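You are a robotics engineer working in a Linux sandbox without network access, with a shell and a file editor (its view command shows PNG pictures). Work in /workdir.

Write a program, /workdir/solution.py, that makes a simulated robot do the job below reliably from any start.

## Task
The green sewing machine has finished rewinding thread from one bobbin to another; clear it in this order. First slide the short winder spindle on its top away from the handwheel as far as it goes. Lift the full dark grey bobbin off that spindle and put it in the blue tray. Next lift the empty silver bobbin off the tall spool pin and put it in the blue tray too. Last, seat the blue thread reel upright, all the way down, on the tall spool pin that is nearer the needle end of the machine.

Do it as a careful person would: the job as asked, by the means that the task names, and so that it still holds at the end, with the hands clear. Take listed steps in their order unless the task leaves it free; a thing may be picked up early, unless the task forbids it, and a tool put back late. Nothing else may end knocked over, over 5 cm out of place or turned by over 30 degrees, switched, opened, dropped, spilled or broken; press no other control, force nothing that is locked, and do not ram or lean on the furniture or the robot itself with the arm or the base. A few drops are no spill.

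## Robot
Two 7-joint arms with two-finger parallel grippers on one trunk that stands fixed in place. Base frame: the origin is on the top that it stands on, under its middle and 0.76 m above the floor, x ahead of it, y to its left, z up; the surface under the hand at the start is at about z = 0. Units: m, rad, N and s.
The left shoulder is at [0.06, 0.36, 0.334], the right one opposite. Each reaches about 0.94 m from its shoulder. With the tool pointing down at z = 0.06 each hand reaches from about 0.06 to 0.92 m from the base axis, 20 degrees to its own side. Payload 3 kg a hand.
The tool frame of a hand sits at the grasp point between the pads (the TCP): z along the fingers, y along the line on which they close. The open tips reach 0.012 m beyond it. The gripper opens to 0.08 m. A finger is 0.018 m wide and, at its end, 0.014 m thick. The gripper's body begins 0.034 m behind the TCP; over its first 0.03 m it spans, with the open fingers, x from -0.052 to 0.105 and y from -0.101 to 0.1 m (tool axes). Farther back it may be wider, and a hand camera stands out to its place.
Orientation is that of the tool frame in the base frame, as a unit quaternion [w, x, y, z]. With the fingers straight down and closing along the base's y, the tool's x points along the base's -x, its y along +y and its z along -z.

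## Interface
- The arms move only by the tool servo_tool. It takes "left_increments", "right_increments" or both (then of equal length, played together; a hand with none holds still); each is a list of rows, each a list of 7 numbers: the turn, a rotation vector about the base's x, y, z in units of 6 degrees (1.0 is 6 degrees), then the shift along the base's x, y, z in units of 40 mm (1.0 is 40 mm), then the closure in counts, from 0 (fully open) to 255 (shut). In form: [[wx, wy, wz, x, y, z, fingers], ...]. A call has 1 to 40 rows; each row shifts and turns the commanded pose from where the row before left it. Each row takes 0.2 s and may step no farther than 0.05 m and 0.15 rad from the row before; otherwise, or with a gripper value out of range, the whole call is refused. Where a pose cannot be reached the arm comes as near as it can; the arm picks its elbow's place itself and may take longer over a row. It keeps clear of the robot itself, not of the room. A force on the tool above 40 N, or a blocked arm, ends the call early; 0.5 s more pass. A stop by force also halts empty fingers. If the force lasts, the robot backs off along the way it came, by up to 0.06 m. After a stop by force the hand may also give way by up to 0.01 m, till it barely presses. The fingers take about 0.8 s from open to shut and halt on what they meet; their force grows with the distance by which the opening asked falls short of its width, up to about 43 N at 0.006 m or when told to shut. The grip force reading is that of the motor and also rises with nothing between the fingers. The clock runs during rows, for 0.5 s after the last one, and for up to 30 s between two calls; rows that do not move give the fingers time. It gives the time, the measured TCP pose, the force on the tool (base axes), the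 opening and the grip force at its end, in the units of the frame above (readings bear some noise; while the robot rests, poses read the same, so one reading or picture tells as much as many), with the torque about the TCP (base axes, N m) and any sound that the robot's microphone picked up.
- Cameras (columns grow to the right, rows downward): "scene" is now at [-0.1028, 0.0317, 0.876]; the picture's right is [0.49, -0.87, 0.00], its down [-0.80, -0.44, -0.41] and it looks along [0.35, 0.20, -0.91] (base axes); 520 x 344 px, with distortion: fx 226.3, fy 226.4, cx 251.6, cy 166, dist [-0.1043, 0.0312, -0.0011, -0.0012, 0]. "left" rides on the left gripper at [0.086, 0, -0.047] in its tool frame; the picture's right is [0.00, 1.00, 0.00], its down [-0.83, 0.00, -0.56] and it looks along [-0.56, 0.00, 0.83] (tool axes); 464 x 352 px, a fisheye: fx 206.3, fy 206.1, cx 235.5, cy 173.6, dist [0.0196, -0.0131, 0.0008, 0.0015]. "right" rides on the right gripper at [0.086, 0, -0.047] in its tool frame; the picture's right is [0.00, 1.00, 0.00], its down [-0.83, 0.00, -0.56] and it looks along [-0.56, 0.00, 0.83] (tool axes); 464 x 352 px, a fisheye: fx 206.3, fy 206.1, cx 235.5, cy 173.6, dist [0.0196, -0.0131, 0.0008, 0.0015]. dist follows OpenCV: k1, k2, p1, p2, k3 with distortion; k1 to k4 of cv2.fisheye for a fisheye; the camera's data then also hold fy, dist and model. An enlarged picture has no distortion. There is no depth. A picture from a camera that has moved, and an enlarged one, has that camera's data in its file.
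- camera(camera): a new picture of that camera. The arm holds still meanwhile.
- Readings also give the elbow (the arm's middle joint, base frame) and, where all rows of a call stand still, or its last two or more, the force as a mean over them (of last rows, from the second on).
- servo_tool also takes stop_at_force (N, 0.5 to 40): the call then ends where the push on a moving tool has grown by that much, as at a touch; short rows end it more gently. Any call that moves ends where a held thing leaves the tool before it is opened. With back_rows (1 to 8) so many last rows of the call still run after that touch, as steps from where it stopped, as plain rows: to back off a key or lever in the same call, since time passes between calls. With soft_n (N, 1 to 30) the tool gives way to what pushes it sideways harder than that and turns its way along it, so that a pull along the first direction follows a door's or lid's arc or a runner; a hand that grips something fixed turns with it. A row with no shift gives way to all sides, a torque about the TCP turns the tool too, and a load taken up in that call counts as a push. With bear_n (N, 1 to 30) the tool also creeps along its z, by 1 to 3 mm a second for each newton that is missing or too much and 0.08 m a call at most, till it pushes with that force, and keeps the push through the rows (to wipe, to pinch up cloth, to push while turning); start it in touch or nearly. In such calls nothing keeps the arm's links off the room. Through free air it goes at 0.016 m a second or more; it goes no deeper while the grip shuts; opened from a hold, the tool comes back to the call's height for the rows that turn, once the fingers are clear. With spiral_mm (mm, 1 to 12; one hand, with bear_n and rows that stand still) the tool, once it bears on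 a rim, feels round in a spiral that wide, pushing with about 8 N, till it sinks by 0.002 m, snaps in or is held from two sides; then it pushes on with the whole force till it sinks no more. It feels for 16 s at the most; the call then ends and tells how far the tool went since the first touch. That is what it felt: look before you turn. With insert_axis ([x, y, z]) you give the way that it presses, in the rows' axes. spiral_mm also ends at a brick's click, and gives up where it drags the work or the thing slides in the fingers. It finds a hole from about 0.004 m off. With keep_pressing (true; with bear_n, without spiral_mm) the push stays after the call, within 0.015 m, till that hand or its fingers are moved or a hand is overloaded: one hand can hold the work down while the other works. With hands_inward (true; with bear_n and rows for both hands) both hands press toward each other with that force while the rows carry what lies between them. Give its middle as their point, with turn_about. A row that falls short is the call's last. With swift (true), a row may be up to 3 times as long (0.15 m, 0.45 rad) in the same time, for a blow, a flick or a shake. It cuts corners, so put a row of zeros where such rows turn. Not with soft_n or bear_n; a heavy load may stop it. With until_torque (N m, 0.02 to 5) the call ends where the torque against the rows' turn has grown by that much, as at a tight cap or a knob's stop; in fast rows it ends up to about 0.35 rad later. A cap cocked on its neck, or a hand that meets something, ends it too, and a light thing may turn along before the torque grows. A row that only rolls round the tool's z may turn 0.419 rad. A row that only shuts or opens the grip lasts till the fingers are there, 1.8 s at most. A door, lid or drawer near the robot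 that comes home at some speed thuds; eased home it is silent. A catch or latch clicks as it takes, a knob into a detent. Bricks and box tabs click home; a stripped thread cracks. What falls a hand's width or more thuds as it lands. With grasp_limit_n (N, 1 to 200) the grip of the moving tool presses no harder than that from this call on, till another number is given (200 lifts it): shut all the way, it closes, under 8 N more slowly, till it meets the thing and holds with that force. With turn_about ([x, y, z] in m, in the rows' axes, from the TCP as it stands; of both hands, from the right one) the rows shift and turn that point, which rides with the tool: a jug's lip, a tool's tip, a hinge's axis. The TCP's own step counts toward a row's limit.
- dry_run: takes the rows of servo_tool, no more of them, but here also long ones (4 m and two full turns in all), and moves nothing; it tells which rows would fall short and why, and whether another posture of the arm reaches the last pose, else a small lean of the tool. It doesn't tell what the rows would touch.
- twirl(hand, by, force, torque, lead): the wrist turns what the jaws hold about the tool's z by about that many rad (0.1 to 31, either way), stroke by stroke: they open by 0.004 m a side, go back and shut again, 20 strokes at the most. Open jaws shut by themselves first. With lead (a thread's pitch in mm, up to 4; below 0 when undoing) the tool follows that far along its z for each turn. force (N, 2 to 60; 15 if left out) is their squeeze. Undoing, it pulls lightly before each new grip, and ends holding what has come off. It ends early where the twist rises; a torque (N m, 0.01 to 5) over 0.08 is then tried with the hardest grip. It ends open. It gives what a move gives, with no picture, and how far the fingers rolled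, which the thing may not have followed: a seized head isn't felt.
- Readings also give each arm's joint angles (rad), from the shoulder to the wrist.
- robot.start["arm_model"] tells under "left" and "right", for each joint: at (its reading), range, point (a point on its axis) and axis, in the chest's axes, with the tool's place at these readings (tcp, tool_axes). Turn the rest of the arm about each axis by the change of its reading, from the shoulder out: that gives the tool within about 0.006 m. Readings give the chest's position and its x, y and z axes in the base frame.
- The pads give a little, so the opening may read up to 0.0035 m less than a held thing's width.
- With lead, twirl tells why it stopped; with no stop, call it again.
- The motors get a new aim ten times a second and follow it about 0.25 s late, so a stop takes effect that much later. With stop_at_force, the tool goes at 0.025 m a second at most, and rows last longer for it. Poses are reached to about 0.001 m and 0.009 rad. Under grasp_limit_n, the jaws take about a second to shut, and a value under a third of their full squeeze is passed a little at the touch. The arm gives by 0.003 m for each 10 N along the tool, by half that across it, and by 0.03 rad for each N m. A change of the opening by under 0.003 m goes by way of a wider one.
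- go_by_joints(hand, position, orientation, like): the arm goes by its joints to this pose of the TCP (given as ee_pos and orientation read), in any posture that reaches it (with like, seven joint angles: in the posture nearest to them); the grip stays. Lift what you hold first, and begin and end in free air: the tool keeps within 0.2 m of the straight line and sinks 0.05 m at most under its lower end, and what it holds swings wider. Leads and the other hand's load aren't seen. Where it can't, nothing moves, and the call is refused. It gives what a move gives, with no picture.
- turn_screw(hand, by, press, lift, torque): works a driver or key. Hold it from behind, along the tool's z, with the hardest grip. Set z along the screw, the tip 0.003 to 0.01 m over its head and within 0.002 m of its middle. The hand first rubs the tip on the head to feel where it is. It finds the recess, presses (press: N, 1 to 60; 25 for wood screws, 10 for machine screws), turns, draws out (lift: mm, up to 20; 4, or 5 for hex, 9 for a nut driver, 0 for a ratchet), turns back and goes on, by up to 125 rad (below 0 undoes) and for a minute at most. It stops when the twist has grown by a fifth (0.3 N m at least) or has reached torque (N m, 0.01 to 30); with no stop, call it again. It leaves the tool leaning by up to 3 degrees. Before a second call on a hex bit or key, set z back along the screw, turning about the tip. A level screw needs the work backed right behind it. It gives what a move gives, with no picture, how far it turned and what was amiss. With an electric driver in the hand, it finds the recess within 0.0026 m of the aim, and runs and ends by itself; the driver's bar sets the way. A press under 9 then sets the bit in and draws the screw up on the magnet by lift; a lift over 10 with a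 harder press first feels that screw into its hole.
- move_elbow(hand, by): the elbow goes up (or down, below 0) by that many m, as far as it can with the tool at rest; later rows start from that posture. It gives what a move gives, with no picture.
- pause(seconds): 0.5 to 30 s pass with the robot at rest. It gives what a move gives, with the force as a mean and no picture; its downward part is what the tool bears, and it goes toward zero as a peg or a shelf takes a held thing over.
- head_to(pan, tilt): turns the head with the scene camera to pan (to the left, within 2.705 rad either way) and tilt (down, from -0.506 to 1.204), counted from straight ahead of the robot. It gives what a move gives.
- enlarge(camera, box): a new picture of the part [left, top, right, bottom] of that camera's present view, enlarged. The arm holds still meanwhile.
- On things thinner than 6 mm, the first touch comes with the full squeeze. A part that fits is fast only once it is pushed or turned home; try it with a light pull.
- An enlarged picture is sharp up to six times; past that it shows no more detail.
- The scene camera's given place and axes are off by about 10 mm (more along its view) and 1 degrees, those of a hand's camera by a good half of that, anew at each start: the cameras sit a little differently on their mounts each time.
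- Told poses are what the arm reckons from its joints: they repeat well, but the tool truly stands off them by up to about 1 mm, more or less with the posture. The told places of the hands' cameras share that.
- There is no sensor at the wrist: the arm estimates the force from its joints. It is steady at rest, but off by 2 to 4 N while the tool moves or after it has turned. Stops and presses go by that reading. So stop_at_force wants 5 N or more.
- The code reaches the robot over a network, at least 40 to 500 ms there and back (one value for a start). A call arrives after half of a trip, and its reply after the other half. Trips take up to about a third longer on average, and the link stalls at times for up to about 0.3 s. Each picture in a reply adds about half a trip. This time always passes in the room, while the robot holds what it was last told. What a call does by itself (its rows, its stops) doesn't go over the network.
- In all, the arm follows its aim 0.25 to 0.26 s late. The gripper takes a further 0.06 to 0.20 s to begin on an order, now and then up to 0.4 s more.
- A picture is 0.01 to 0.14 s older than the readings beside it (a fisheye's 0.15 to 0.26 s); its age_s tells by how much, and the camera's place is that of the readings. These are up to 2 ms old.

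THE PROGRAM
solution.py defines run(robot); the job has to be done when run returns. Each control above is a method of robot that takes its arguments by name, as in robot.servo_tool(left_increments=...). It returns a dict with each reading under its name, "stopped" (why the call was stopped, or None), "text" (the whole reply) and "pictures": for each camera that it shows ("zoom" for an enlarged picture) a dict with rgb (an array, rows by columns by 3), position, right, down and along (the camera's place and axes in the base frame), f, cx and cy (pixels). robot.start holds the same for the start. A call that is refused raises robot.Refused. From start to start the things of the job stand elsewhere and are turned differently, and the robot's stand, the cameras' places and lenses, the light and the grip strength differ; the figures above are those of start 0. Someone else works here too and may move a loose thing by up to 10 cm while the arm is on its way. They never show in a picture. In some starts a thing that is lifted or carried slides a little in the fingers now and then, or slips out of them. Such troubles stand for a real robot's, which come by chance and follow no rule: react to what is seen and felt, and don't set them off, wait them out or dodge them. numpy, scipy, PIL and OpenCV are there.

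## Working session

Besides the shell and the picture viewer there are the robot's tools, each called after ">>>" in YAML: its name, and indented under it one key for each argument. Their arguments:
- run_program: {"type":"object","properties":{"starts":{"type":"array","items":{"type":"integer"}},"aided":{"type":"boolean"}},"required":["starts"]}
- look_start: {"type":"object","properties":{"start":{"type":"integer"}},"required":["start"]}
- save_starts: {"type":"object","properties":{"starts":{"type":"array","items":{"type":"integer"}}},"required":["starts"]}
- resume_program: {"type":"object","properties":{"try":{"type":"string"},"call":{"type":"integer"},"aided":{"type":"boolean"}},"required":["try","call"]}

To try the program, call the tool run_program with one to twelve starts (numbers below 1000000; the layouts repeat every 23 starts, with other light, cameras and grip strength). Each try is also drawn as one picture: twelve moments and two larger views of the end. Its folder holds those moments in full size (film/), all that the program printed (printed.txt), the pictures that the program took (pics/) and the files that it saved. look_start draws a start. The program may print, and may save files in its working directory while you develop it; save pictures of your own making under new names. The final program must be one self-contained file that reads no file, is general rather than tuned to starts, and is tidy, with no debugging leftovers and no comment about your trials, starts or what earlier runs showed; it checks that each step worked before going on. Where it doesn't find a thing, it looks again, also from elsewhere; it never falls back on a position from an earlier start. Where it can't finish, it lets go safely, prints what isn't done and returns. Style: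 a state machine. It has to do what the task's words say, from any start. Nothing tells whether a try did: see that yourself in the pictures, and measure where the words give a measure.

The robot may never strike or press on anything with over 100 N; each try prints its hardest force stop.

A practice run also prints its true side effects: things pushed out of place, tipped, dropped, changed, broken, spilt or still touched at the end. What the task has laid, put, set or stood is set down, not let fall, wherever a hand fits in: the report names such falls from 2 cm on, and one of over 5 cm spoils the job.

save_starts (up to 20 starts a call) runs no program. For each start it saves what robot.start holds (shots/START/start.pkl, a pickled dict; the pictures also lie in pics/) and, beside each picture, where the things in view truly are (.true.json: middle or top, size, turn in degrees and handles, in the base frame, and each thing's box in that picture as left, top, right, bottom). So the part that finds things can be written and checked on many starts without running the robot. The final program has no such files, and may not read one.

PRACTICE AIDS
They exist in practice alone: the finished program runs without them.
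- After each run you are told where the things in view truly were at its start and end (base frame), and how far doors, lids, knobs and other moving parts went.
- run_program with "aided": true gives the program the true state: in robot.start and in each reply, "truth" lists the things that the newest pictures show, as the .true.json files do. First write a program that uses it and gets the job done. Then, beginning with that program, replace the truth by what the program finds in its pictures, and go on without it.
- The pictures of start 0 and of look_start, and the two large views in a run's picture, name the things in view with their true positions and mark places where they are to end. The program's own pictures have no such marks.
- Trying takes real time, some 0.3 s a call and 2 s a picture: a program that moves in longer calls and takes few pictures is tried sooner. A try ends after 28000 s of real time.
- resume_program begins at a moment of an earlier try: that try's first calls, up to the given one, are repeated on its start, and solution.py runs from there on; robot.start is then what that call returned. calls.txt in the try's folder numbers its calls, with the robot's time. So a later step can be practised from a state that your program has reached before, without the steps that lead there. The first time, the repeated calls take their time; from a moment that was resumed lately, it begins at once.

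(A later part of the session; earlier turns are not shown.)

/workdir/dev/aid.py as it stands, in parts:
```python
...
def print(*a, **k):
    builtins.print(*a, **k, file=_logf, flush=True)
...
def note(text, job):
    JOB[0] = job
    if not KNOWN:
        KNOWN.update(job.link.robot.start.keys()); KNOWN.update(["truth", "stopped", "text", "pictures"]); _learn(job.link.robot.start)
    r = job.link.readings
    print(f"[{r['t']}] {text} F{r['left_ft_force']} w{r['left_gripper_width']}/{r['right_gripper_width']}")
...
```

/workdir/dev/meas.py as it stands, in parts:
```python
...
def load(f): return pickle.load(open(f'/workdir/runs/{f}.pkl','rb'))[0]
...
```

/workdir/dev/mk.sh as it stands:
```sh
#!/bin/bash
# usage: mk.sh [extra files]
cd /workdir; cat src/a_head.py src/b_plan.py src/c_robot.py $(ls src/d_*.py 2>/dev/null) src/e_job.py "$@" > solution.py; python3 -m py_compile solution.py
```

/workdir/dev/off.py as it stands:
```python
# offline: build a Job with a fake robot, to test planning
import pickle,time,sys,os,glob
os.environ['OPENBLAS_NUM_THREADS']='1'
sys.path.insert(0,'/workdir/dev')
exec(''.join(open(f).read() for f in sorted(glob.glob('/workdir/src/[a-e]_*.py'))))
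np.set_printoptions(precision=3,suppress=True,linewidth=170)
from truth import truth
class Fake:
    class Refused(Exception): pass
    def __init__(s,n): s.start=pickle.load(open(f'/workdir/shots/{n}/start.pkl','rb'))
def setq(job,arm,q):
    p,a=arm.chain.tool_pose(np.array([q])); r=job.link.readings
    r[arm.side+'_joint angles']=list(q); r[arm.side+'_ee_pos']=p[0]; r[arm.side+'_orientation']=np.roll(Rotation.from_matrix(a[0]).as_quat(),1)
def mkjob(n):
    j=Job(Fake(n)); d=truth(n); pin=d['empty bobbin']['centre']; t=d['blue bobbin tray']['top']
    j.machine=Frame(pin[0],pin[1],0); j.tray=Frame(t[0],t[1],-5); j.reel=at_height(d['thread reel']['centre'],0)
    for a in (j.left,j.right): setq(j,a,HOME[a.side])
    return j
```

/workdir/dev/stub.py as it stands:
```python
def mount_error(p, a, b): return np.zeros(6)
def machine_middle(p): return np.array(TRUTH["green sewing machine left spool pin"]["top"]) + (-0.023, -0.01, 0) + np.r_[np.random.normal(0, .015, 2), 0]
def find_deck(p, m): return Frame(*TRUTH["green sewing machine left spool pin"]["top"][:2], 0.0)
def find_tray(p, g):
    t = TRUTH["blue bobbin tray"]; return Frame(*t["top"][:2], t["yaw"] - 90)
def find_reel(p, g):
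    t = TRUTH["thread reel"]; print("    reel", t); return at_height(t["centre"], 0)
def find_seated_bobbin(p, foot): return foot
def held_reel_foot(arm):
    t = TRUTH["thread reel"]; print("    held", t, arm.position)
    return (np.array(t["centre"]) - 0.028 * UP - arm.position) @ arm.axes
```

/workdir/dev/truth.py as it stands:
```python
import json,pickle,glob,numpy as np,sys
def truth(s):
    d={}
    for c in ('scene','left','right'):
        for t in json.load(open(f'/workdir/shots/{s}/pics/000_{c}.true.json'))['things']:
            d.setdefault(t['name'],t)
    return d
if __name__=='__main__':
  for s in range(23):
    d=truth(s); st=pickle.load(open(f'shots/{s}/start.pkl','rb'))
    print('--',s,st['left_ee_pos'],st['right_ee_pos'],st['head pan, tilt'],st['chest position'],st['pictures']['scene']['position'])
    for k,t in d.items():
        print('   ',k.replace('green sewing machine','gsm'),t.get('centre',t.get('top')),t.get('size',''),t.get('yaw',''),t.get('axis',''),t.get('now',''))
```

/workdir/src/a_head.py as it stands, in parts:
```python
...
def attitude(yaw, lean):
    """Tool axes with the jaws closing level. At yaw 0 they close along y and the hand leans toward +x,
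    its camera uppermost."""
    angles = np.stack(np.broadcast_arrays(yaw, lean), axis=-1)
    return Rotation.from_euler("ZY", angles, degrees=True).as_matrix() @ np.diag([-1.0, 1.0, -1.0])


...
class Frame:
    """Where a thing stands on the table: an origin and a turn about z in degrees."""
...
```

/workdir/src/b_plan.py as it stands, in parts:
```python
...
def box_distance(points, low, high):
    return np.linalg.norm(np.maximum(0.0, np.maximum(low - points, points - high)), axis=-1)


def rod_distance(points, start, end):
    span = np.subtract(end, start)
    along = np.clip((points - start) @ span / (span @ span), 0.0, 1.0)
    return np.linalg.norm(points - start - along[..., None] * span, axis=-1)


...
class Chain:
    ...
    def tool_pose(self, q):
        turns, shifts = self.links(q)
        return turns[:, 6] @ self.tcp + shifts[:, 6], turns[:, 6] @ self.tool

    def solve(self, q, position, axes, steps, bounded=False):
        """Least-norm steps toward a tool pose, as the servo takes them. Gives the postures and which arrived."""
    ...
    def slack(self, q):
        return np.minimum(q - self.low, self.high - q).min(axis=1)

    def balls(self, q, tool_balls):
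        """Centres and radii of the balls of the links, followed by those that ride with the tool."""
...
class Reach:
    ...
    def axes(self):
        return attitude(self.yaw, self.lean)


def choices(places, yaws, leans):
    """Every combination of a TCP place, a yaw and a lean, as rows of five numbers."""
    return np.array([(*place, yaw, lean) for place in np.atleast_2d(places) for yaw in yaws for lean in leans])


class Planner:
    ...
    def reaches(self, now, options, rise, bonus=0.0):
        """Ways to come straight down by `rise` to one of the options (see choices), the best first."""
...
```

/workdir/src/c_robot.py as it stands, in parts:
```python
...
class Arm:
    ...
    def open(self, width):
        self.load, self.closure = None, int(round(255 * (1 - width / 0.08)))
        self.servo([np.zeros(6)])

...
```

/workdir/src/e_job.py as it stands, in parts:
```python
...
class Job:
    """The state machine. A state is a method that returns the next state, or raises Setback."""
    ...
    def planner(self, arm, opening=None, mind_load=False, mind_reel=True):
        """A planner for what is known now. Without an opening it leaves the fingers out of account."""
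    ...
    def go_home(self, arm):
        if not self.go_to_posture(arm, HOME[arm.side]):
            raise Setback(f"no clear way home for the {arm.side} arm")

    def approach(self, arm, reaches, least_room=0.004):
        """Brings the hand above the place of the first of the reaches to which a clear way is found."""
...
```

>>> run_program:
  starts: [2,5,0]
  aided: true

```text
start 2: the program ran to its end; ended at 120 s after 93 calls; force stops 0; side effects: none; picture: runs/014_start2/film.png
truly, at the start (base frame, m): bobbin middle [0.362, 0.129, 0.287], turned 0.0 degrees; blue bobbin tray top [0.23, -0.03, 0.003], turned 85.0 degrees; empty bobbin middle [0.39, 0.302, 0.285], turned 0.0 degrees; thread reel middle [0.243, 0.238, 0.028], turned -73.0 degrees; green sewing machine left spool pin top [0.39, 0.302, 0.279], turned -90.0 degrees; green sewing machine carry grip middle [0.368, 0.238, 0.28], turned to -0.0 degrees (shut 0.0, open 90.0); green sewing machine tension dial middle [0.315, 0.333, 0.228], turned to 60.0 degrees (shut 0.0, open 180.0); green sewing machine handwheel middle [0.37, 0.087, 0.218], turned to -0.0 degrees (shut 0.0, open 360.0); green sewing machine stitch length slider middle [0.314, 0.179, 0.223], slid to 0.022 (shut 0.0, open 0.033); green sewing machine presser foot lever middle [0.433, 0.392, 0.151], turned to 70.0 degrees (shut 0.0, open 70.0); green sewing machine middle [0.367, 0.286, 0.172], turned -90.0 degrees; green sewing machine presser foot middle [0.36, 0.394, 0.111], slid to 0.007 (shut 0.0, open 0.007)
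truly, at the end (base frame, m): bobbin middle [0.23, -0.026, 0.01], turned -6.0 degrees; blue bobbin tray top [0.23, -0.03, 0.003], turned 85.0 degrees; empty bobbin middle [0.234, 0.004, 0.01], turned -95.0 degrees; thread reel middle [0.243, 0.238, 0.028], turned -73.0 degrees; green sewing machine left spool pin top [0.39, 0.302, 0.279], turned -90.0 degrees; green sewing machine stitch dial middle [0.31, 0.174, 0.135], turned to 0.0 degrees (shut 0.0, open 250.0); green sewing machine middle [0.367, 0.286, 0.172], turned -90.0 degrees; green sewing machine reverse lever middle [0.309, 0.118, 0.102], slid to -0.0 (shut 0.0, open 0.012); green sewing machine stitch length slider middle [0.314, 0.179, 0.223], slid to 0.022 (shut 0.0, open 0.033); green sewing machine tension dial middle [0.316, 0.333, 0.228], turned to 60.0 degrees (shut 0.0, open 180.0); green sewing machine bobbin cover middle [0.324, 0.392, 0.074], slid to 0.0 (shut 0.0, open 0.027); green sewing machine needle bar middle [0.347, 0.39, 0.131], slid to 0.0003 (shut 0.0, open 0.028); green sewing machine feed dog middle [0.352, 0.392, 0.074], slid to 0.0 (shut -0.003, open 0.003); green sewing machine presser foot middle [0.36, 0.394, 0.111], slid to 0.007 (shut 0.0, open 0.007); green sewing machine power switch middle [0.337, 0.086, 0.032], slid to 0.0 (shut 0.0, open 0.008); green sewing machine carry grip middle [0.368, 0.238, 0.28], turned to -0.0 degrees (shut 0.0, open 90.0)
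truly, parts that move: green sewing machine carry grip turns from 0 (shut) to 90 (open) degrees: -0 at the start, -0 to -0 on the way, -0 at the end; green sewing machine tension dial turns from 0 (shut) to 180 (open) degrees: 60 at the start, 60 to 60 on the way, 60 at the end; green sewing machine handwheel turns from 0 (shut) to 360 (open) degrees: -0 at the start, -0 to -0 on the way, 0 at the end; green sewing machine stitch length slider slides from 0 (shut) to 33 (open) mm: 22 at the start, 22 to 22 on the way, 22 at the end; green sewing machine presser foot lever turns from 0 (shut) to 70 (open) degrees: 70 at the start, 69.9 to 70 on the way, 69.9 at the end; green sewing machine presser foot slides from 0 (shut) to 7 (open) mm: 7 at the start, 7 to 7 on the way, 7 at the end; green sewing machine run button slides from 0 (shut) to 3 (open) mm: -0 at the start, -0 to -0 on the way, -0 at the end; green sewing machine stitch dial turns from 0 (shut) to 250 (open) degrees: 0 at the start, 0 to 0 on the way, 0 at the end

start 5: the program ran to its end; ended at 131 s after 102 calls; force stops 0; side effects: reel blue is still touched; picture: runs/014_start5/film.png
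truly, at the start (base frame, m): bobbin middle [0.362, 0.129, 0.287], turned 0.0 degrees; blue bobbin tray top [0.23, -0.03, 0.003], turned 85.0 degrees; empty bobbin middle [0.39, 0.302, 0.285], turned 0.0 degrees; thread reel middle [0.252, 0.097, 0.028], turned -129.0 degrees; green sewing machine left spool pin top [0.39, 0.302, 0.279], turned -90.0 degrees; green sewing machine handwheel middle [0.37, 0.087, 0.218], turned to -0.0 degrees (shut 0.0, open 360.0); green sewing machine carry grip middle [0.368, 0.238, 0.28], turned to -0.0 degrees (shut 0.0, open 90.0); green sewing machine stitch length slider middle [0.314, 0.179, 0.223], slid to 0.022 (shut 0.0, open 0.033); green sewing machine tension dial middle [0.315, 0.333, 0.228], turned to 60.0 degrees (shut 0.0, open 180.0); green sewing machine stitch dial middle [0.31, 0.174, 0.135], turned to 0.0 degrees (shut 0.0, open 250.0); green sewing machine reverse lever middle [0.309, 0.118, 0.102], slid to -0.0 (shut 0.0, open 0.012); green sewing machine middle [0.367, 0.286, 0.172], turned -90.0 degrees
truly, at the end (base frame, m): bobbin middle [0.23, -0.03, 0.01], turned -26.0 degrees; blue bobbin tray top [0.23, -0.031, 0.003], turned 85.0 degrees; empty bobbin middle [0.232, 0.0, 0.01], turned -104.0 degrees; thread reel middle [0.213, 0.073, 0.164], turned -170.0 degrees; green sewing machine left spool pin top [0.39, 0.302, 0.279], turned -90.0 degrees; green sewing machine reverse lever middle [0.309, 0.118, 0.102], slid to -0.0 (shut 0.0, open 0.012); green sewing machine stitch dial middle [0.31, 0.174, 0.135], turned to 0.0 degrees (shut 0.0, open 250.0); green sewing machine handwheel middle [0.37, 0.087, 0.218], turned to 0.0 degrees (shut 0.0, open 360.0); green sewing machine power switch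 middle [0.337, 0.086, 0.032], slid to 0.0 (shut 0.0, open 0.008); green sewing machine winder shaft middle [0.362, 0.14, 0.283], turned to 9.5 degrees (shut 0.0, open 360.0); bobbin tray middle [0.23, -0.031, 0.011], turned 85.0 degrees; bobbin middle [0.215, -0.056, 0.01], turned 0.0 degrees; green sewing machine middle [0.367, 0.286, 0.172], turned -90.0 degrees; green sewing machine carry grip middle [0.368, 0.238, 0.28], turned to -0.0 degrees (shut 0.0, open 90.0); green sewing machine tension dial middle [0.315, 0.333, 0.228], turned to 60.0 degrees (shut 0.0, open 180.0); green machine cord middle [0.467, -0.05, 0.015]
truly, parts that move: green sewing machine handwheel turns from 0 (shut) to 360 (open) degrees: -0 at the start, -0 to -0 on the way, 0 at the end; green sewing machine carry grip turns from 0 (shut) to 90 (open) degrees: -0 at the start, -0 to -0 on the way, -0 at the end; green sewing machine stitch length slider slides from 0 (shut) to 33 (open) mm: 22 at the start, 22 to 22 on the way, 22 at the end; green sewing machine tension dial turns from 0 (shut) to 180 (open) degrees: 60 at the start, 60 to 60 on the way, 60 at the end; green sewing machine stitch dial turns from 0 (shut) to 250 (open) degrees: 0 at the start, 0 to 0 on the way, 0 at the end; green sewing machine reverse lever slides from 0 (shut) to 12 (open) mm: -0 at the start, -0 to -0 on the way, -0 at the end; green sewing machine run button slides from 0 (shut) to 3 (open) mm: -0 at the start, -0 to -0 on the way, -0 at the end; green sewing machine presser foot slides from 0 (shut) to 7 (open) mm: 7 at the start, 7 to 7 on the way, 7 at the end

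start 0: the program ran to its end; ended at 97 s after 84 calls; force stops 0; side effects: none; picture: runs/014_start0/film.png
truly, at the start (base frame, m): bobbin middle [0.362, 0.179, 0.287], turned 0.0 degrees; blue bobbin tray top [0.23, 0.02, 0.003], turned 85.0 degrees; empty bobbin middle [0.39, 0.352, 0.285], turned 0.0 degrees; thread reel middle [-0.037, 0.205, 0.028], turned 20.0 degrees; green sewing machine left spool pin top [0.39, 0.352, 0.279], turned -90.0 degrees; green sewing machine carry grip middle [0.368, 0.288, 0.28], turned to -0.0 degrees (shut 0.0, open 90.0); green sewing machine handwheel middle [0.37, 0.137, 0.218], turned to -0.0 degrees (shut 0.0, open 360.0); green sewing machine tension dial middle [0.315, 0.383, 0.228], turned to 60.0 degrees (shut 0.0, open 180.0); green sewing machine stitch length slider middle [0.314, 0.229, 0.223], slid to 0.022 (shut 0.0, open 0.033)
truly, at the end (base frame, m): bobbin middle [0.23, 0.025, 0.01], turned 4.0 degrees; blue bobbin tray top [0.23, 0.02, 0.003], turned 85.0 degrees; empty bobbin middle [0.233, 0.052, 0.01], turned -53.0 degrees; thread reel middle [-0.037, 0.205, 0.028], turned 20.0 degrees; green sewing machine left spool pin top [0.39, 0.352, 0.279], turned -90.0 degrees; green sewing machine tension dial middle [0.315, 0.383, 0.228], turned to 60.0 degrees (shut 0.0, open 180.0); green sewing machine carry grip middle [0.368, 0.288, 0.28], turned to -0.0 degrees (shut 0.0, open 90.0); green sewing machine run button middle [0.318, 0.383, 0.203], slid to -0.0 (shut 0.0, open 0.003); green sewing machine presser foot lever middle [0.433, 0.442, 0.151], turned to 69.9 degrees (shut 0.0, open 70.0)
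truly, parts that move: green sewing machine carry grip turns from 0 (shut) to 90 (open) degrees: -0 at the start, -0 to -0 on the way, -0 at the end; green sewing machine handwheel turns from 0 (shut) to 360 (open) degrees: -0 at the start, -0 to -0 on the way, 0 at the end; green sewing machine tension dial turns from 0 (shut) to 180 (open) degrees: 60 at the start, 60 to 60 on the way, 60 at the end; green sewing machine stitch length slider slides from 0 (shut) to 33 (open) mm: 22 at the start, 22 to 22 on the way, 22 at the end; green sewing machine presser foot lever turns from 0 (shut) to 70 (open) degrees: 70 at the start, 69.9 to 70 on the way, 69.9 at the end; green sewing machine run button slides from 0 (shut) to 3 (open) mm: -0 at the start, -0 to -0 on the way, -0 at the end; green sewing machine presser foot slides from 0 (shut) to 7 (open) mm: 7 at the start, 7 to 7 on the way, 7 at the end; green sewing machine stitch dial turns from 0 (shut) to 250 (open) degrees: 0 at the start, 0 to 0 on the way, 0 at the end
```

```bash
cd /workdir; for r in runs/014*; do echo == $r; grep -v "^    reel" $r/log.txt | sed -n '/take_reel/,$p' | cut -c1-230; grep -h "REFUSED\|joints off" $r/log.txt | cut -c1-200; done
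```

```text
== runs/014_start0
[90.5] take_reel F[0.5, -0.2, 1.4] w0.0282/0.08
take_reel: no clear way to the place for the left arm
    joints off [ 0.71  0.01  0.41  2.32 -0.28  1.54 -0.17] [-0.12 -0.    0.13  0.   -0.   -0.    0.  ] [0.265 0.066 0.238] [0.2647, 0.0664, 0.2379]
== runs/014_start2
[89.4] take_reel F[-1.2, 1.3, 0.6] w0.0283/0.08
    joints off [ 0.4   0.02  0.35  2.04 -0.21  1.39 -0.06] [ 0.08  0.   -0.08  0.   -0.   -0.    0.  ] [0.447 0.057 0.324] [0.4461, 0.0556, 0.3234]
    joints off [ 0.82 -0.03  0.55  2.05 -0.68  1.27 -0.37] [-0.09 -0.    0.09  0.    0.   -0.   -0.  ] [0.271 0.134 0.375] [0.2701, 0.1332, 0.3743]
[114.5] reach right yaw -150.0 lean 45.0 room 0.018 [ 0.9   0.55  0.46  2.07 -1.75  0.72 -0.91] F[-2.8, -1.4, -1.2] w0.0283/0.08
    servo_tool t 120.3 stopped None {'right hand out of reach, approached as far as the arm can': "row 1 (row 1: the arm would meet the robot's body; short by 0.016 m and 0.0 rad)"}
take_reel: the right hand fell short of its aim
    joints off [ 0.45  0.02  0.6   2.15 -0.4   1.51 -0.41] [-0.13  0.    0.13 -0.   -0.    0.   -0.  ] [0.341 0.024 0.289] [0.3411, 0.0241, 0.2886]
    joints off [ 0.63 -0.02  0.43  2.17 -0.28  1.61  0.02] [-0.11 -0.    0.1   0.    0.   -0.   -0.  ] [0.306 0.041 0.295] [0.3054, 0.0406, 0.2954]
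    joints off [ 0.4   0.02  0.35  2.04 -0.21  1.39 -0.06] [ 0.08  0.   -0.08  0.   -0.   -0.    0.  ] [0.447 0.057 0.324] [0.4461, 0.0556, 0.3234]
    joints off [ 0.82 -0.03  0.55  2.05 -0.68  1.27 -0.37] [-0.09 -0.    0.09  0.    0.   -0.   -0.  ] [0.271 0.134 0.375] [0.2701, 0.1332, 0.3743]
== runs/014_start5
[84.5] take_reel F[-0.8, -2.1, -3.8] w0.0282/0.0801
[110.6] reach right yaw -180.0 lean 60.0 room 0.020 [ 0.94  0.42  0.52  2.36 -1.56  1.22 -0.47] F[-4.1, 0.1, -5.6] w0.0282/0.0801
[120.4] gripped F[-4.3, 2.1, -6.8] w0.0282/0.0282
[122.6] move_reel F[-3.9, 1.3, -6.1] w0.0282/0.0282
    REFUSED go_by_joints was refused: it found no way there; nothing moved {'hand': 'right', 'position': [0.1277072743727528, 0.051181091644986854, 0.14322249951933597], 'orientation': [-0.35632962198675305, -0.6420198071036896, 0
move_reel: go_by_joints was refused: it found no way there; nothing moved
    REFUSED go_by_joints was refused: it found no way there; nothing moved {'hand': 'right', 'position': [0.1277072743727528, 0.051181091644986854, 0.14322249951933597], 'orientation': [-0.35632962198
```

```bash
cd /workdir && cat dev/e5.py; cut -c1-420 runs/007_start0/printed.txt | head -20; grep -v "^    reel" runs/014_start5/log.txt | head -22 | cut -c1-200;  grep REFUSED runs/014_start5/log.txt
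```

```text
def run(robot):
    b=Bot(robot)
    def z(c,P,half,name):
        pic=b.cam(c,name+'_w')
        u,v=proj(pic,P)[0]; 
        try: return b.zoom(c,[max(0,u-half),max(0,v-half),min(463,u+half),min(351,v+half)],name)
        except robot.Refused as e: print(name,e)
    O=lambda y,l: Rz(y)@Ry(l)@DOWN
    b.move('right',[.36,-.25,.45],O(90,0))
    b.move('right',[.36,-.2,.36],O(90,50))
    b.move('left',[.36,.1,.42],O(-90,0))
    b.move('left',[.36,.1,.42],O(0,0)); print(b.last['text'][:300], b.last.keys())
    b.last=robot.pause(seconds=1); print(b.last['text'][:200])
    b.move('left',[.36,.1,.42],O(0,0))
    b.move('right',[.36,-.25,.45],O(90,0))
    b.move('right',[.36,-.25,.5],O(90,-50))
    z('right',[.36,.1,.52],75,'g0')
    b.move('left',[.36,.1,.42],O(90,0))
    z('right',[.36,.1,.52],75,'g1')
    b.move('left',[.36,.1,.42],O(-90,0))
    z('right',[.36,.1,.52],75,'g2')
    b.move('left',[.36,.36,.55],O(0,0))
    b.move('right',[.2,-.0,.45],O(90,0))
    b.move('right',[.18,.1,.25],O(90,0))
    b.cam('right','h0')
    b.move('right',[.18,.1,.2],O(160,0))
    b.cam('right','h1')
    b.move('right',[.18,.12,.15],O(90,-15))
    b.cam('right','h2')
    z('right',[.32,.3,.14],90,'h2m')
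    z('right',[.05,.3,.1],70,'h2b')
move right [ 0.36 -0.25  0.45] err [-0.0003  0.0002 -0.001 ] 0.23 q [0.833, -0.826, -0.335, 2.447, -0.246, 1.491, -0.953] F [-0.6, -3.4, -3.9]
move right [ 0.36 -0.2   0.36] err [-0.0003 -0.0005  0.0007] 0.34 q [0.827, -0.281, 0.007, 2.356, -0.55, 1.758, -0.637] F [-0.6, -4.5, -0.1]
move left [0.36 0.1  0.42] err [-0.0004 -0.0002  0.0004] 0.3 q [0.621, -0.515, 0.079, 2.353, 0.037, 1.304, -0.888] F [0.1, 1.8, 1.9]
move left [0.36 0.1  0.42] err [0.0001 0.0002 0.0005] 36.62 q [0.438, -0.531, 0.227, 2.353, 0.119, 1.306, -0.035] F [0.8, -0.3, 1.5]
t: 10.4
left_ee_pos: [0.3601, 0.1002, 0.4205]
left_orientation: [0.002, 0.314, 0.949, -0.001]
left_ft_force: [0.8, -0.3, 1.5]
left_torque: [0.03, 0.18, 0.05]
left_gripper_width: 0.08
left_grasp_force: 0.1
left_joint angles: [0.438, -0.531, 0.227, 2.353, 0.119, 1.306, -0.035]
left_elbow: [-0.0303, 0. dict_keys(['stopped', 'text', 't', 'left_ee_pos', 'left_orientation', 'left_ft_force', 'left_torque', 'left_gripper_width', 'left_grasp_force', 'left_joint angles', 'left_elbow', 'left hand out of reach, approached as far as the arm can', 'right_ee_pos', 'right_orientation', 'right_ft_force', 'right_torque', 'right_gripper_width', 'right_grasp_force', 'right_joint angles', 'right_elbow', "lef
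t: 12.0
left_ee_pos: [0.3602, 0.1001, 0.4206]
left_orientation: [0.002, 0.315, 0.949, -0.001]
left_ft_force: [0.6, -0.4, 1.6]
left_mean force: [0.53, -0.47, 1.52]
left_torque: [-0.01, 0.12, 0.06]
left
[0.0] survey F[0.0, 0.0, 0.0] w0.0801/0.0801
[9.4] reach left yaw 0.0 lean 34.0 room 0.077 [-0.2  -0.19  0.3   1.91  0.11  2.01  0.09] F[1.5, 0.6, -1.7] w0.0801/0.0801
[15.9] slide_winder F[0.5, 1.2, -0.5] w0.0798/0.0801
[22.4] reach left yaw -90.0 lean 40.0 room 0.038 [ 0.23 -0.26  0.61  2.23 -0.33  1.65 -0.73] F[2.8, 0.7, 1.7] w0.0399/0.0801
    servo_tool t 30.9 stopped stopped in row 11 (left hand): the force on the tool changed by as much as was asked; the commanded pose now lies on the row's line, as far along as the tool got {'heard'
[30.9] slid [0.0006 0.0114 0.0001] stopped True F[0.8, -0.9, -1.5] w0.0195/0.0801
[31.9] relaxed [0.0006 0.0115 0.0001] F[0.9, -1.3, -1.5] w0.0195/0.0801
[31.9] lift_full_bobbin F[0.9, -1.3, -1.5] w0.0195/0.0801
[35.1] stow_bobbin F[-0.2, 1.6, 0.3] w0.0195/0.0801
[40.2] reach left yaw -95.0 lean 40.0 room 0.018 [ 0.68  0.4   0.6   2.17 -0.45  1.37 -0.08] F[1.4, 1.8, 0.5] w0.0183/0.0801
[42.7] reach left yaw -95.0 lean 40.0 room 0.018 [ 0.73  0.56  0.52  2.14 -0.54  1.26 -0.01] F[0.2, 0.0, 1.5] w0.0183/0.0801
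[46.7] set True [-0.0001  0.0003  0.0022] F[-1.8, -0.5, 1.6] w0.0183/0.0801
[49.9] lift_empty_bobbin F[0.7, -1.3, -1.8] w0.0282/0.0801
[58.2] reach left yaw 0.0 lean 40.0 room 0.015 [ 0.14 -0.22 -0.02  2.18  0.08  1.87  0.12] F[-3.2, 0.5, -5.0] w0.0402/0.0801
[67.5] stow_bobbin F[0.7, 0.9, -2.1] w0.0192/0.0801
[75.0] reach left yaw -95.0 lean 40.0 room 0.015 [ 0.67  0.33  0.58  2.26 -0.43  1.31 -0.11] F[1.3, -0.2, 1.6] w0.0192/0.0801
[77.6] reach left yaw -95.0 lean 40.0 room 0.015 [ 0.7   0.51  0.53  2.24 -0.54  1.21 -0.01] F[3.8, -1.5, 3.2] w0.0192/0.0801
[81.8] set True [ 0.0001 -0.001   0.0007] F[-1.9, -1.7, -1.1] w0.0192/0.0801
[84.5] take_reel F[-0.8, -2.1, -3.8] w0.0282/0.0801
[110.6] reach right yaw -180.0 lean 60.0 room 0.020 [ 0.94  0.42  0.52  2.36 -1.56  1.22 -0.47] F[-4.1, 0.1, -5.6] w0.0282/0.0801
[120.4] gripped F[-4.3, 2.1, -6.8] w0.0282/0.0282
[122.6] move_reel F[-3.9, 1.3, -6.1] w0.0282/0.0282
    REFUSED go_by_joints was refused: it found no way there; nothing moved {'hand': 'right', 'position': [0.1277072743727528, 0.051181091644986854, 0.14322249951933597], 'orientation': [-0.35632962198675305, -0.6420198071036896, 0.667261978044224, -0.12490484553382347], 'like': [0.6471131057065918, 0.4676381384438604, 0.7129021522999933, 2.108298722374136, -0.0782206453359452, 1.4264555081231982, -0.06690348604592222]} [-0.48, -0.304, -0.014, 1.806, -0.003, 1.593, 0.007] [0.506, 0.262, 0.874, 2.244, -0.6, 1.229, -0.415]
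```

```bash
cd /workdir && cat > dev/t3.py <<'E'
def run(robot):
    j=Job(robot); l=j.link; note("x", j); j.go_home(j.right); j.go_home(j.left)
    j.machine=Frame(.39,.452,0); j.tray=None
    rng=np.random.default_rng(1); out=[]
    for arm,homes in ((j.right,[((.22,.05,.16),-180,15),((.22,.05,.16),-110,15)]),(j.left,[((.22,.08,.16),-60,20),((.22,.08,.16),-130,20)])):
        for p,yaw,lean in homes:
            j.approach(arm,j.planner(arm,.08).reaches(arm.joints,choices(p,[yaw],[lean]),0.0))
            for k in range(110):
                A=attitude(yaw+rng.uniform(-45,45),rng.uniform(-15,60))
                tgt=np.array([rng.uniform(-.08,.14),rng.uniform(-.05,.33),rng.uniform(.04,.12)])
                w=Rotation.from_matrix(A@arm.axes.T).as_rotvec()
                rows=[np.r_[w/8,0,0,0]]*8+[np.r_[0,0,0,(tgt-arm.position)/32]]*32
                r=robot.dry_run(**{arm.side+'_increments':[[*map(float, np.degrees(row[:3]) / 6), *map(float, row[3:] / 0.04), 0] for row in rows]})
                out.append(dict(side=arm.side,q=arm.joints,p=arm.position,A=arm.axes,rows=np.array(rows),text=r['text'],keys=list(r.keys())))
        j.go_home(arm)
    pickle.dump(out,open('probe.pkl','wb'))
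E
dev/mk.sh dev/aid.py dev/stub.py dev/t3.py
```

```text
(no output)
```

>>> run_program:
  starts: [9]

```text
start 9: the program ran to its end; ended at 220 s after 463 calls; force stops 0; side effects: none; picture: runs/015_start9/film.png
truly, at the start (base frame, m): bobbin middle [0.362, 0.279, 0.287], turned 0.0 degrees; blue bobbin tray top [0.23, 0.12, 0.003], turned 85.0 degrees; empty bobbin middle [0.39, 0.452, 0.285], turned 0.0 degrees; thread reel middle [0.044, 0.129, 0.028], turned -27.0 degrees; green sewing machine left spool pin top [0.39, 0.452, 0.279], turned -90.0 degrees; green sewing machine carry grip middle [0.368, 0.388, 0.28], turned to -0.0 degrees (shut 0.0, open 90.0); green sewing machine tension dial middle [0.315, 0.483, 0.228], turned to 60.0 degrees (shut 0.0, open 180.0); green sewing machine handwheel middle [0.37, 0.237, 0.218], turned to -0.0 degrees (shut 0.0, open 360.0); green sewing machine run button middle [0.318, 0.483, 0.203], slid to -0.0 (shut 0.0, open 0.003); green sewing machine stitch length slider middle [0.314, 0.329, 0.223], slid to 0.022 (shut 0.0, open 0.033)
truly, at the end (base frame, m): bobbin middle [0.362, 0.279, 0.287], turned 0.0 degrees; blue bobbin tray top [0.23, 0.12, 0.003], turned 85.0 degrees; empty bobbin middle [0.39, 0.452, 0.285], turned 0.0 degrees; thread reel middle [0.044, 0.129, 0.028], turned -27.0 degrees; green sewing machine left spool pin top [0.39, 0.452, 0.279], turned -90.0 degrees; green sewing machine carry grip middle [0.368, 0.388, 0.28], turned to -0.0 degrees (shut 0.0, open 90.0); green sewing machine tension dial middle [0.315, 0.483, 0.228], turned to 60.0 degrees (shut 0.0, open 180.0)
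truly, parts that move: green sewing machine carry grip turns from 0 (shut) to 90 (open) degrees: -0 at the start, -0 to -0 on the way, -0 at the end; green sewing machine tension dial turns from 0 (shut) to 180 (open) degrees: 60 at the start, 60 to 60 on the way, 60 at the end; green sewing machine handwheel turns from 0 (shut) to 360 (open) degrees: -0 at the start, -0 to -0 on the way, -0 at the end; green sewing machine run button slides from 0 (shut) to 3 (open) mm: -0 at the start, -0 to -0 on the way, -0 at the end; green sewing machine stitch length slider slides from 0 (shut) to 33 (open) mm: 22 at the start, 22 to 22 on the way, 22 at the end; iron heat dial turns from 0 (shut) to 270 (open) degrees: 0 at the start, 0 to 0 on the way, 0 at the end; green sewing machine reverse lever slides from 0 (shut) to 12 (open) mm: -0 at the start, -0 to -0 on the way, -0 at the end; green sewing machine stitch dial turns from 0 (shut) to 250 (open) degrees: 0 at the start, 0 to 0 on the way, 0 at the end
```

```bash
cd /workdir && cat runs/015*/log.txt | cut -c1-200; python3 - <<'E'
import pickle,glob
o=pickle.load(open(glob.glob('/workdir/runs/015*/probe.pkl')[0],'rb'))
for x in o[:3]+o[300:302]: print(x['text'][:700]); print()
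E
```

```text
[0.0] x F[0.0, 0.0, 0.0] w0.08/0.08
[13.9] reach right yaw -180.0 lean 15.0 room 0.061 [ 0.65 -0.02  0.58  2.63 -0.51  0.5  -1.47] F[-1.2, -0.2, -0.3] w0.08/0.08
[62.9] reach right yaw -110.0 lean 15.0 room 0.061 [-0.53  0.53  1.55  2.65 -1.21  0.5  -2.32] F[-0.2, -0.7, 0.1] w0.08/0.08
[121.8] reach left yaw -60.0 lean 20.0 room 0.054 [ 0.33 -0.22  0.75  2.72  0.18  0.95 -0.14] F[-3.0, -2.7, -0.9] w0.08/0.08
[169.6] reach left yaw -130.0 lean 20.0 room 0.030 [ 1.39 -0.26 -0.25  2.84 -0.54  0.79 -0.68] F[-3.1, -5.5, 0.8] w0.08/0.08
right hand would fall short: row 14, 15, 16, 17, 18, 19, 20, 21, 22, 23, 24, 25, 26, 27, 28, 29, 30, 31, 32, 33, 34, 35, 36, 37, 38, 39, 40 (row 14: the arm would meet the robot's body; short by 0.008 m and 0.0 rad; no clear posture reaches the last pose from here)

right hand would fall short: row 17, 18, 19, 20, 21, 22, 23, 24, 25, 26, 27, 28, 29, 30, 31, 32, 33, 34, 35, 36, 37, 38, 39, 40 (row 17: the arm would meet the robot's body; short by 0.008 m and 0.0 rad; no clear posture reaches the last pose from here; it does with the tool turned by [0.175, -0.017, 0.192] rad about the base axes)

right hand would fall short: row 28, 29, 30, 31, 32, 33, 34, 35, 36, 37, 38, 39, 40 (row 28: the arm would meet the robot's body; short by 0.006 m and 0.0 rad; no clear posture reaches the last pose from here)

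every row is in reach

left hand would fall short: row 27, 28, 29, 30, 31, 32, 33, 34, 35, 36, 37, 38, 39, 40 (row 27: the arm would meet the robot's body; short by 0.01 m and 0.0 rad; no clear posture reaches the last pose from here)
```

```bash
cd /workdir/dev && cat > t4.py <<'E'
from off import *
import re
o=pickle.load(open(glob.glob('/workdir/runs/015*/probe.pkl')[0],'rb'))
j=mkjob(9)
def gaps(arm,q):
    P=j.planner(arm,.08); c,r=arm.chain.balls(q,P.tool_balls); trunk,wrist=np.searchsorted(arm.chain.ball_link,(2,4))
    pts,sz=c[0,trunk:],r[trunk:]
    g={'plate':box_distance(pts,(-0.14,-0.035,0.06),(0.072,0.035,0.115)),'foot':rod_distance(pts,(0,0,0),(0,0,.03))-.056,'pole':rod_distance(pts,(0.005,0,0.11),(-0.135,0,0.87))-.026}
    f=np.array([.06,.36,0])
    g['b1']=box_distance(pts-f,(-0.155,-0.096,0.0),(0.03,0.096,0.022)); g['b2']=box_distance(pts-f,(-0.135,-0.072,0.0),(0.0,0.072,0.1)); g['b3']=rod_distance(pts-f,(0,0,-0.05),(0,0,0.08))-.073
    res={k:((v-sz).min(),(v-sz).argmin()+trunk) for k,v in g.items()}
    d=np.linalg.norm(pts[:,None]-P.other_balls[0],axis=2)-sz[:,None]-P.other_balls[1]; res['other']=(d.min(),d.min(1).argmin()+trunk)
    d=np.linalg.norm(c[0,wrist:,None]-c[0,:trunk],axis=2)-r[wrist:,None]-r[:trunk]; res['self']=(d.min(),d.min(1).argmin()+wrist)
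    return res,c[0]
rec=[]
for x in o:
    arm=getattr(j,x['side']); m=re.search(r"\(row (\d+): ([^;]*); short by ([\d.]+) m and ([\d.]+)",x['text'])
    n=int(m[1]) if m else 40
    q=x['q'][None];p=x['p'].copy();A=x['A'].copy(); free=[]
    for i,row in enumerate(x['rows'][:n]):
        sh=row[3:].copy()
        if m and i==n-1 and np.linalg.norm(sh)>0: sh*=max(0,1-float(m[3])/np.linalg.norm(sh))
        p=p+sh;A=Rotation.from_rotvec(row[:3]).as_matrix()@A
        q,ok=arm.chain.solve(q,p,A,3)
    g,c=gaps(arm,q); k=min(g,key=lambda k:g[k][0])
    rec.append((x['side'],m[2] if m else 'ok',k,g[k][0],g[k][1],arm.chain.slack(q)[0],n,c[g[k][1]],q[0],{a:round(b[0],3) for a,b in g.items()}))
pickle.dump(rec,open('probe_rec.pkl','wb'))
from collections import defaultdict
G=defaultdict(list)
for r in rec: G[r[:3]].append(r)
for k,v in sorted(G.items()): print(k,len(v),'gap',np.percentile([r[3]*1000 for r in v],[0,10,50,90,100]).round(0),'slack',np.percentile([r[5] for r in v],[0,50,100]).round(2))
E
python3 t4.py
```

```text
('left', 'joint 2, 4 at its end (1 is at the shoulder)', 'self') 34 gap [ 3. 12. 35. 43. 46.] slack [-0.14 -0.11 -0.03]
('left', 'joint 4 at its end (1 is at the shoulder)', 'plate') 1 gap [28. 28. 28. 28. 28.] slack [-0.13 -0.13 -0.13]
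('left', 'joint 4 at its end (1 is at the shoulder)', 'self') 43 gap [31. 33. 43. 46. 51.] slack [-0.13 -0.1  -0.08]
('left', 'ok', 'b2') 1 gap [30. 30. 30. 30. 30.] slack [-0.04 -0.04 -0.04]
('left', 'ok', 'b3') 1 gap [47. 47. 47. 47. 47.] slack [0.06 0.06 0.06]
('left', 'ok', 'foot') 1 gap [8. 8. 8. 8. 8.] slack [0.88 0.88 0.88]
('left', 'ok', 'plate') 19 gap [-21. -13.   1.  42.  46.] slack [-0.07  0.19  0.99]
('left', 'ok', 'pole') 17 gap [-26. -19.   7.  36.  49.] slack [-0.06  0.09  0.63]
('left', 'ok', 'self') 6 gap [-3. -2. 22. 27. 29.] slack [-0.34 -0.07 -0.05]
('left', "the arm would meet the robot's body", 'b2') 1 gap [29. 29. 29. 29. 29.] slack [-0.1 -0.1 -0.1]
('left', "the arm would meet the robot's body", 'b3') 2 gap [33. 33. 35. 38. 38.] slack [0.05 0.09 0.14]
('left', "the arm would meet the robot's body", 'plate') 10 gap [-18. -16. -11. -10.  -5.] slack [-0.08  0.11  0.76]
('left', "the arm would meet the robot's body", 'pole') 76 gap [-53. -34. -23. -13.  27.] slack [-0.05  0.23  0.76]
('left', "the arm would meet the robot's body", 'self') 8 gap [ 6. 12. 22. 38. 38.] slack [-0.11 -0.07  0.04]
('right', 'joint 2, 5 at its end (1 is at the shoulder)', 'pole') 1 gap [-17. -17. -17. -17. -17.] slack [-0.04 -0.04 -0.04]
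('right', 'ok', 'b3') 1 gap [48. 48. 48. 48. 48.] slack [0.78 0.78 0.78]
('right', 'ok', 'other') 1 gap [16. 16. 16. 16. 16.] slack [0.79 0.79 0.79]
('right', 'ok', 'plate') 17 gap [-18. -14.  -3.  23.  53.] slack [0.08 0.53 0.63]
('right', 'ok', 'pole') 16 gap [-47. -20. -12.   9.  23.] slack [0.03 0.51 0.87]
('right', 'ok', 'self') 1 gap [-24. -24. -24. -24. -24.] slack [0.12 0.12 0.12]
('right', 'the arm would meet the other arm', 'other') 24 gap [ 3.  5. 16. 21. 21.] slack [0.45 0.82 0.93]
('right', 'the arm would meet the other arm', 'pole') 4 gap [ 9. 11. 17. 19. 20.] slack [0.77 0.78 0.8 ]
('right', "the arm would meet the robot's body", 'b2') 1 gap [43. 43. 43. 43. 43.] slack [0.79 0.79 0.79]
('right', "the arm would meet the robot's body", 'b3') 2 gap [34. 35. 36. 38. 39.] slack [0.38 0.63 0.87]
('right', "the arm would meet the robot's body", 'other') 12 gap [10. 17. 23. 34. 42.] slack [0.29 0.82 1.01]
('right', "the arm would meet the robot's body", 'plate') 13 gap [-18. -18. -13. -10.  -7.] slack [0.09 0.25 0.44]
('right', "the arm would meet the robot's body", 'pole') 127 gap [-48. -33. -20.   3.  45.] slack [-0.15  0.49  1.08]
```

```bash
cd /workdir/dev && cat > t5.py <<'E'
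from off import *
rec=pickle.load(open('probe_rec.pkl','rb')); j=mkjob(9)
for r in rec:
    g=r[9]
    if r[0]=='right' and ("body" in r[1] and g['pole']>-.003 and g['plate']>0) or (r[1]=='ok' and min(g['b1'],g['b2'],g['b3'])<.06):
        arm=getattr(j,r[0]); c,rad=arm.chain.balls(r[8][None],j.planner(arm,.08).tool_balls); c=c[0]
        low=c[:,2]<.3; d=np.hypot(c[:,0]-.06,c[:,1]-.36)-rad+(~low)*1; d[:10]=9; k=d.argmin()
        print(r[0][0],r[1][-4:],[int(g[k]*1000) for k in ('b1','b2','b3','other','pole')],'ball',k,c[k],'radial',round(d[k],3))
E
python3 t5.py | sort -k3 | cut -c1-110 | awk 'NR%2==0'
```

```text
r body [103, 65, 42, 33, 73] ball 52 [0.126 0.263 0.147] radial 0.098
r body [109, 75, 60, 34, 5] ball 47 [0.099 0.244 0.18 ] radial 0.097
r ok [46, 39, 38, 55, 0] ball 60 [0.064 0.238 0.073] radial 0.111
r body [50, 41, 39, 46, 80] ball 31 [0.053 0.237 0.13 ] radial 0.105
r body [57, 39, 42, 53, 17] ball 31 [0.038 0.237 0.125] radial 0.107
r ok [60, 38, 42, 47, 23] ball 31 [0.022 0.244 0.135] radial 0.104
r ok [63, 43, 38, 40, 35] ball 52 [0.039 0.242 0.204] radial 0.099
r body [66, 45, 45, 18, 62] ball 40 [0.07  0.231 0.168] radial 0.106
r ok [70, 48, 48, 53, 50] ball 31 [0.073 0.233 0.135] radial 0.109
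r body [78, 47, 44, 29, 31] ball 49 [0.094 0.249 0.201] radial 0.101
r ok [78, 49, 35, 16, 51] ball 52 [0.058 0.264 0.164] radial 0.076
r body [79, 34, 36, 17, 79] ball 52 [0.102 0.273 0.217] radial 0.077
r ok [83, 54, 54, 40, -19] ball 52 [0.055 0.24  0.165] radial 0.1
r body [84, 48, 46, 46, 13] ball 31 [0.066 0.238 0.143] radial 0.104
r body [87, 61, 54, 24, 48] ball 31 [0.133 0.265 0.167] radial 0.102
r body [89, 54, 47, 47, 45] ball 31 [0.098 0.243 0.142] radial 0.105
r body [90, 78, 57, 34, 79] ball 31 [0.139 0.266 0.163] radial 0.105
r body [92, 61, 53, 37, 32] ball 31 [0.075 0.246 0.165] radial 0.097
r body [92, 76, 55, 23, 43] ball 31 [0.12  0.259 0.167] radial 0.1
r body [94, 49, 43, 42, 49] ball 58 [0.095 0.246 0.125] radial 0.108
r body [94, 64, 53, 35, 0] ball 49 [0.072 0.252 0.226] radial 0.094
r body [95, 68, 45, 28, 45] ball 52 [0.119 0.264 0.16 ] radial 0.093
```

```bash
cd /workdir/dev && cat > t6.py <<'E'
exec(open('t4.py').read().split("rec=[]")[0])
q1=np.array([0.6471131057065918, 0.4676381384438604, 0.7129021522999933, 2.108298722374136, -0.0782206453359452, 1.4264555081231982, -0.06690348604592222]); q0=np.array([0.506, 0.262, 0.874, 2.244, -0.6, 1.229, -0.415])
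for s in np.linspace(0,1,5):
    q=q0+s*(q1-q0); g,c=gaps(j.right,q[None]); print({k:(round(v[0],3),int(v[1])) for k,v in g.items()}, j.right.chain.tool_pose(q[None])[0])
E
python3 t6.py | sed 's/np.float64//g'
```

```text
{'plate': ((0.106), 39), 'foot': ((0.164), 39), 'pole': ((0.065), 22), 'b1': ((0.236), 54), 'b2': ((0.215), 56), 'b3': ((0.204), 55), 'other': ((0.037), 27), 'self': ((0.166), 18)} [[0.216 0.068 0.179]]
{'plate': ((0.087), 60), 'foot': ((0.144), 60), 'pole': ((0.074), 22), 'b1': ((0.225), 56), 'b2': ((0.205), 56), 'b3': ((0.197), 55), 'other': ((0.031), 27), 'self': ((0.169), 18)} [[0.197 0.061 0.166]]
{'plate': ((0.064), 60), 'foot': ((0.123), 60), 'pole': ((0.082), 39), 'b1': ((0.213), 56), 'b2': ((0.195), 57), 'b3': ((0.187), 57), 'other': ((0.029), 27), 'self': ((0.173), 18)} [[0.175 0.056 0.156]]
{'plate': ((0.045), 60), 'foot': ((0.105), 60), 'pole': ((0.077), 39), 'b1': ((0.201), 56), 'b2': ((0.184), 57), 'b3': ((0.178), 57), 'other': ((0.031), 27), 'self': ((0.176), 18)} [[0.152 0.053 0.148]]
{'plate': ((0.035), 60), 'foot': ((0.093), 60), 'pole': ((0.064), 60), 'b1': ((0.19), 56), 'b2': ((0.173), 57), 'b3': ((0.168), 57), 'other': ((0.037), 27), 'self': ((0.179), 18)} [[0.128 0.051 0.143]]
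```

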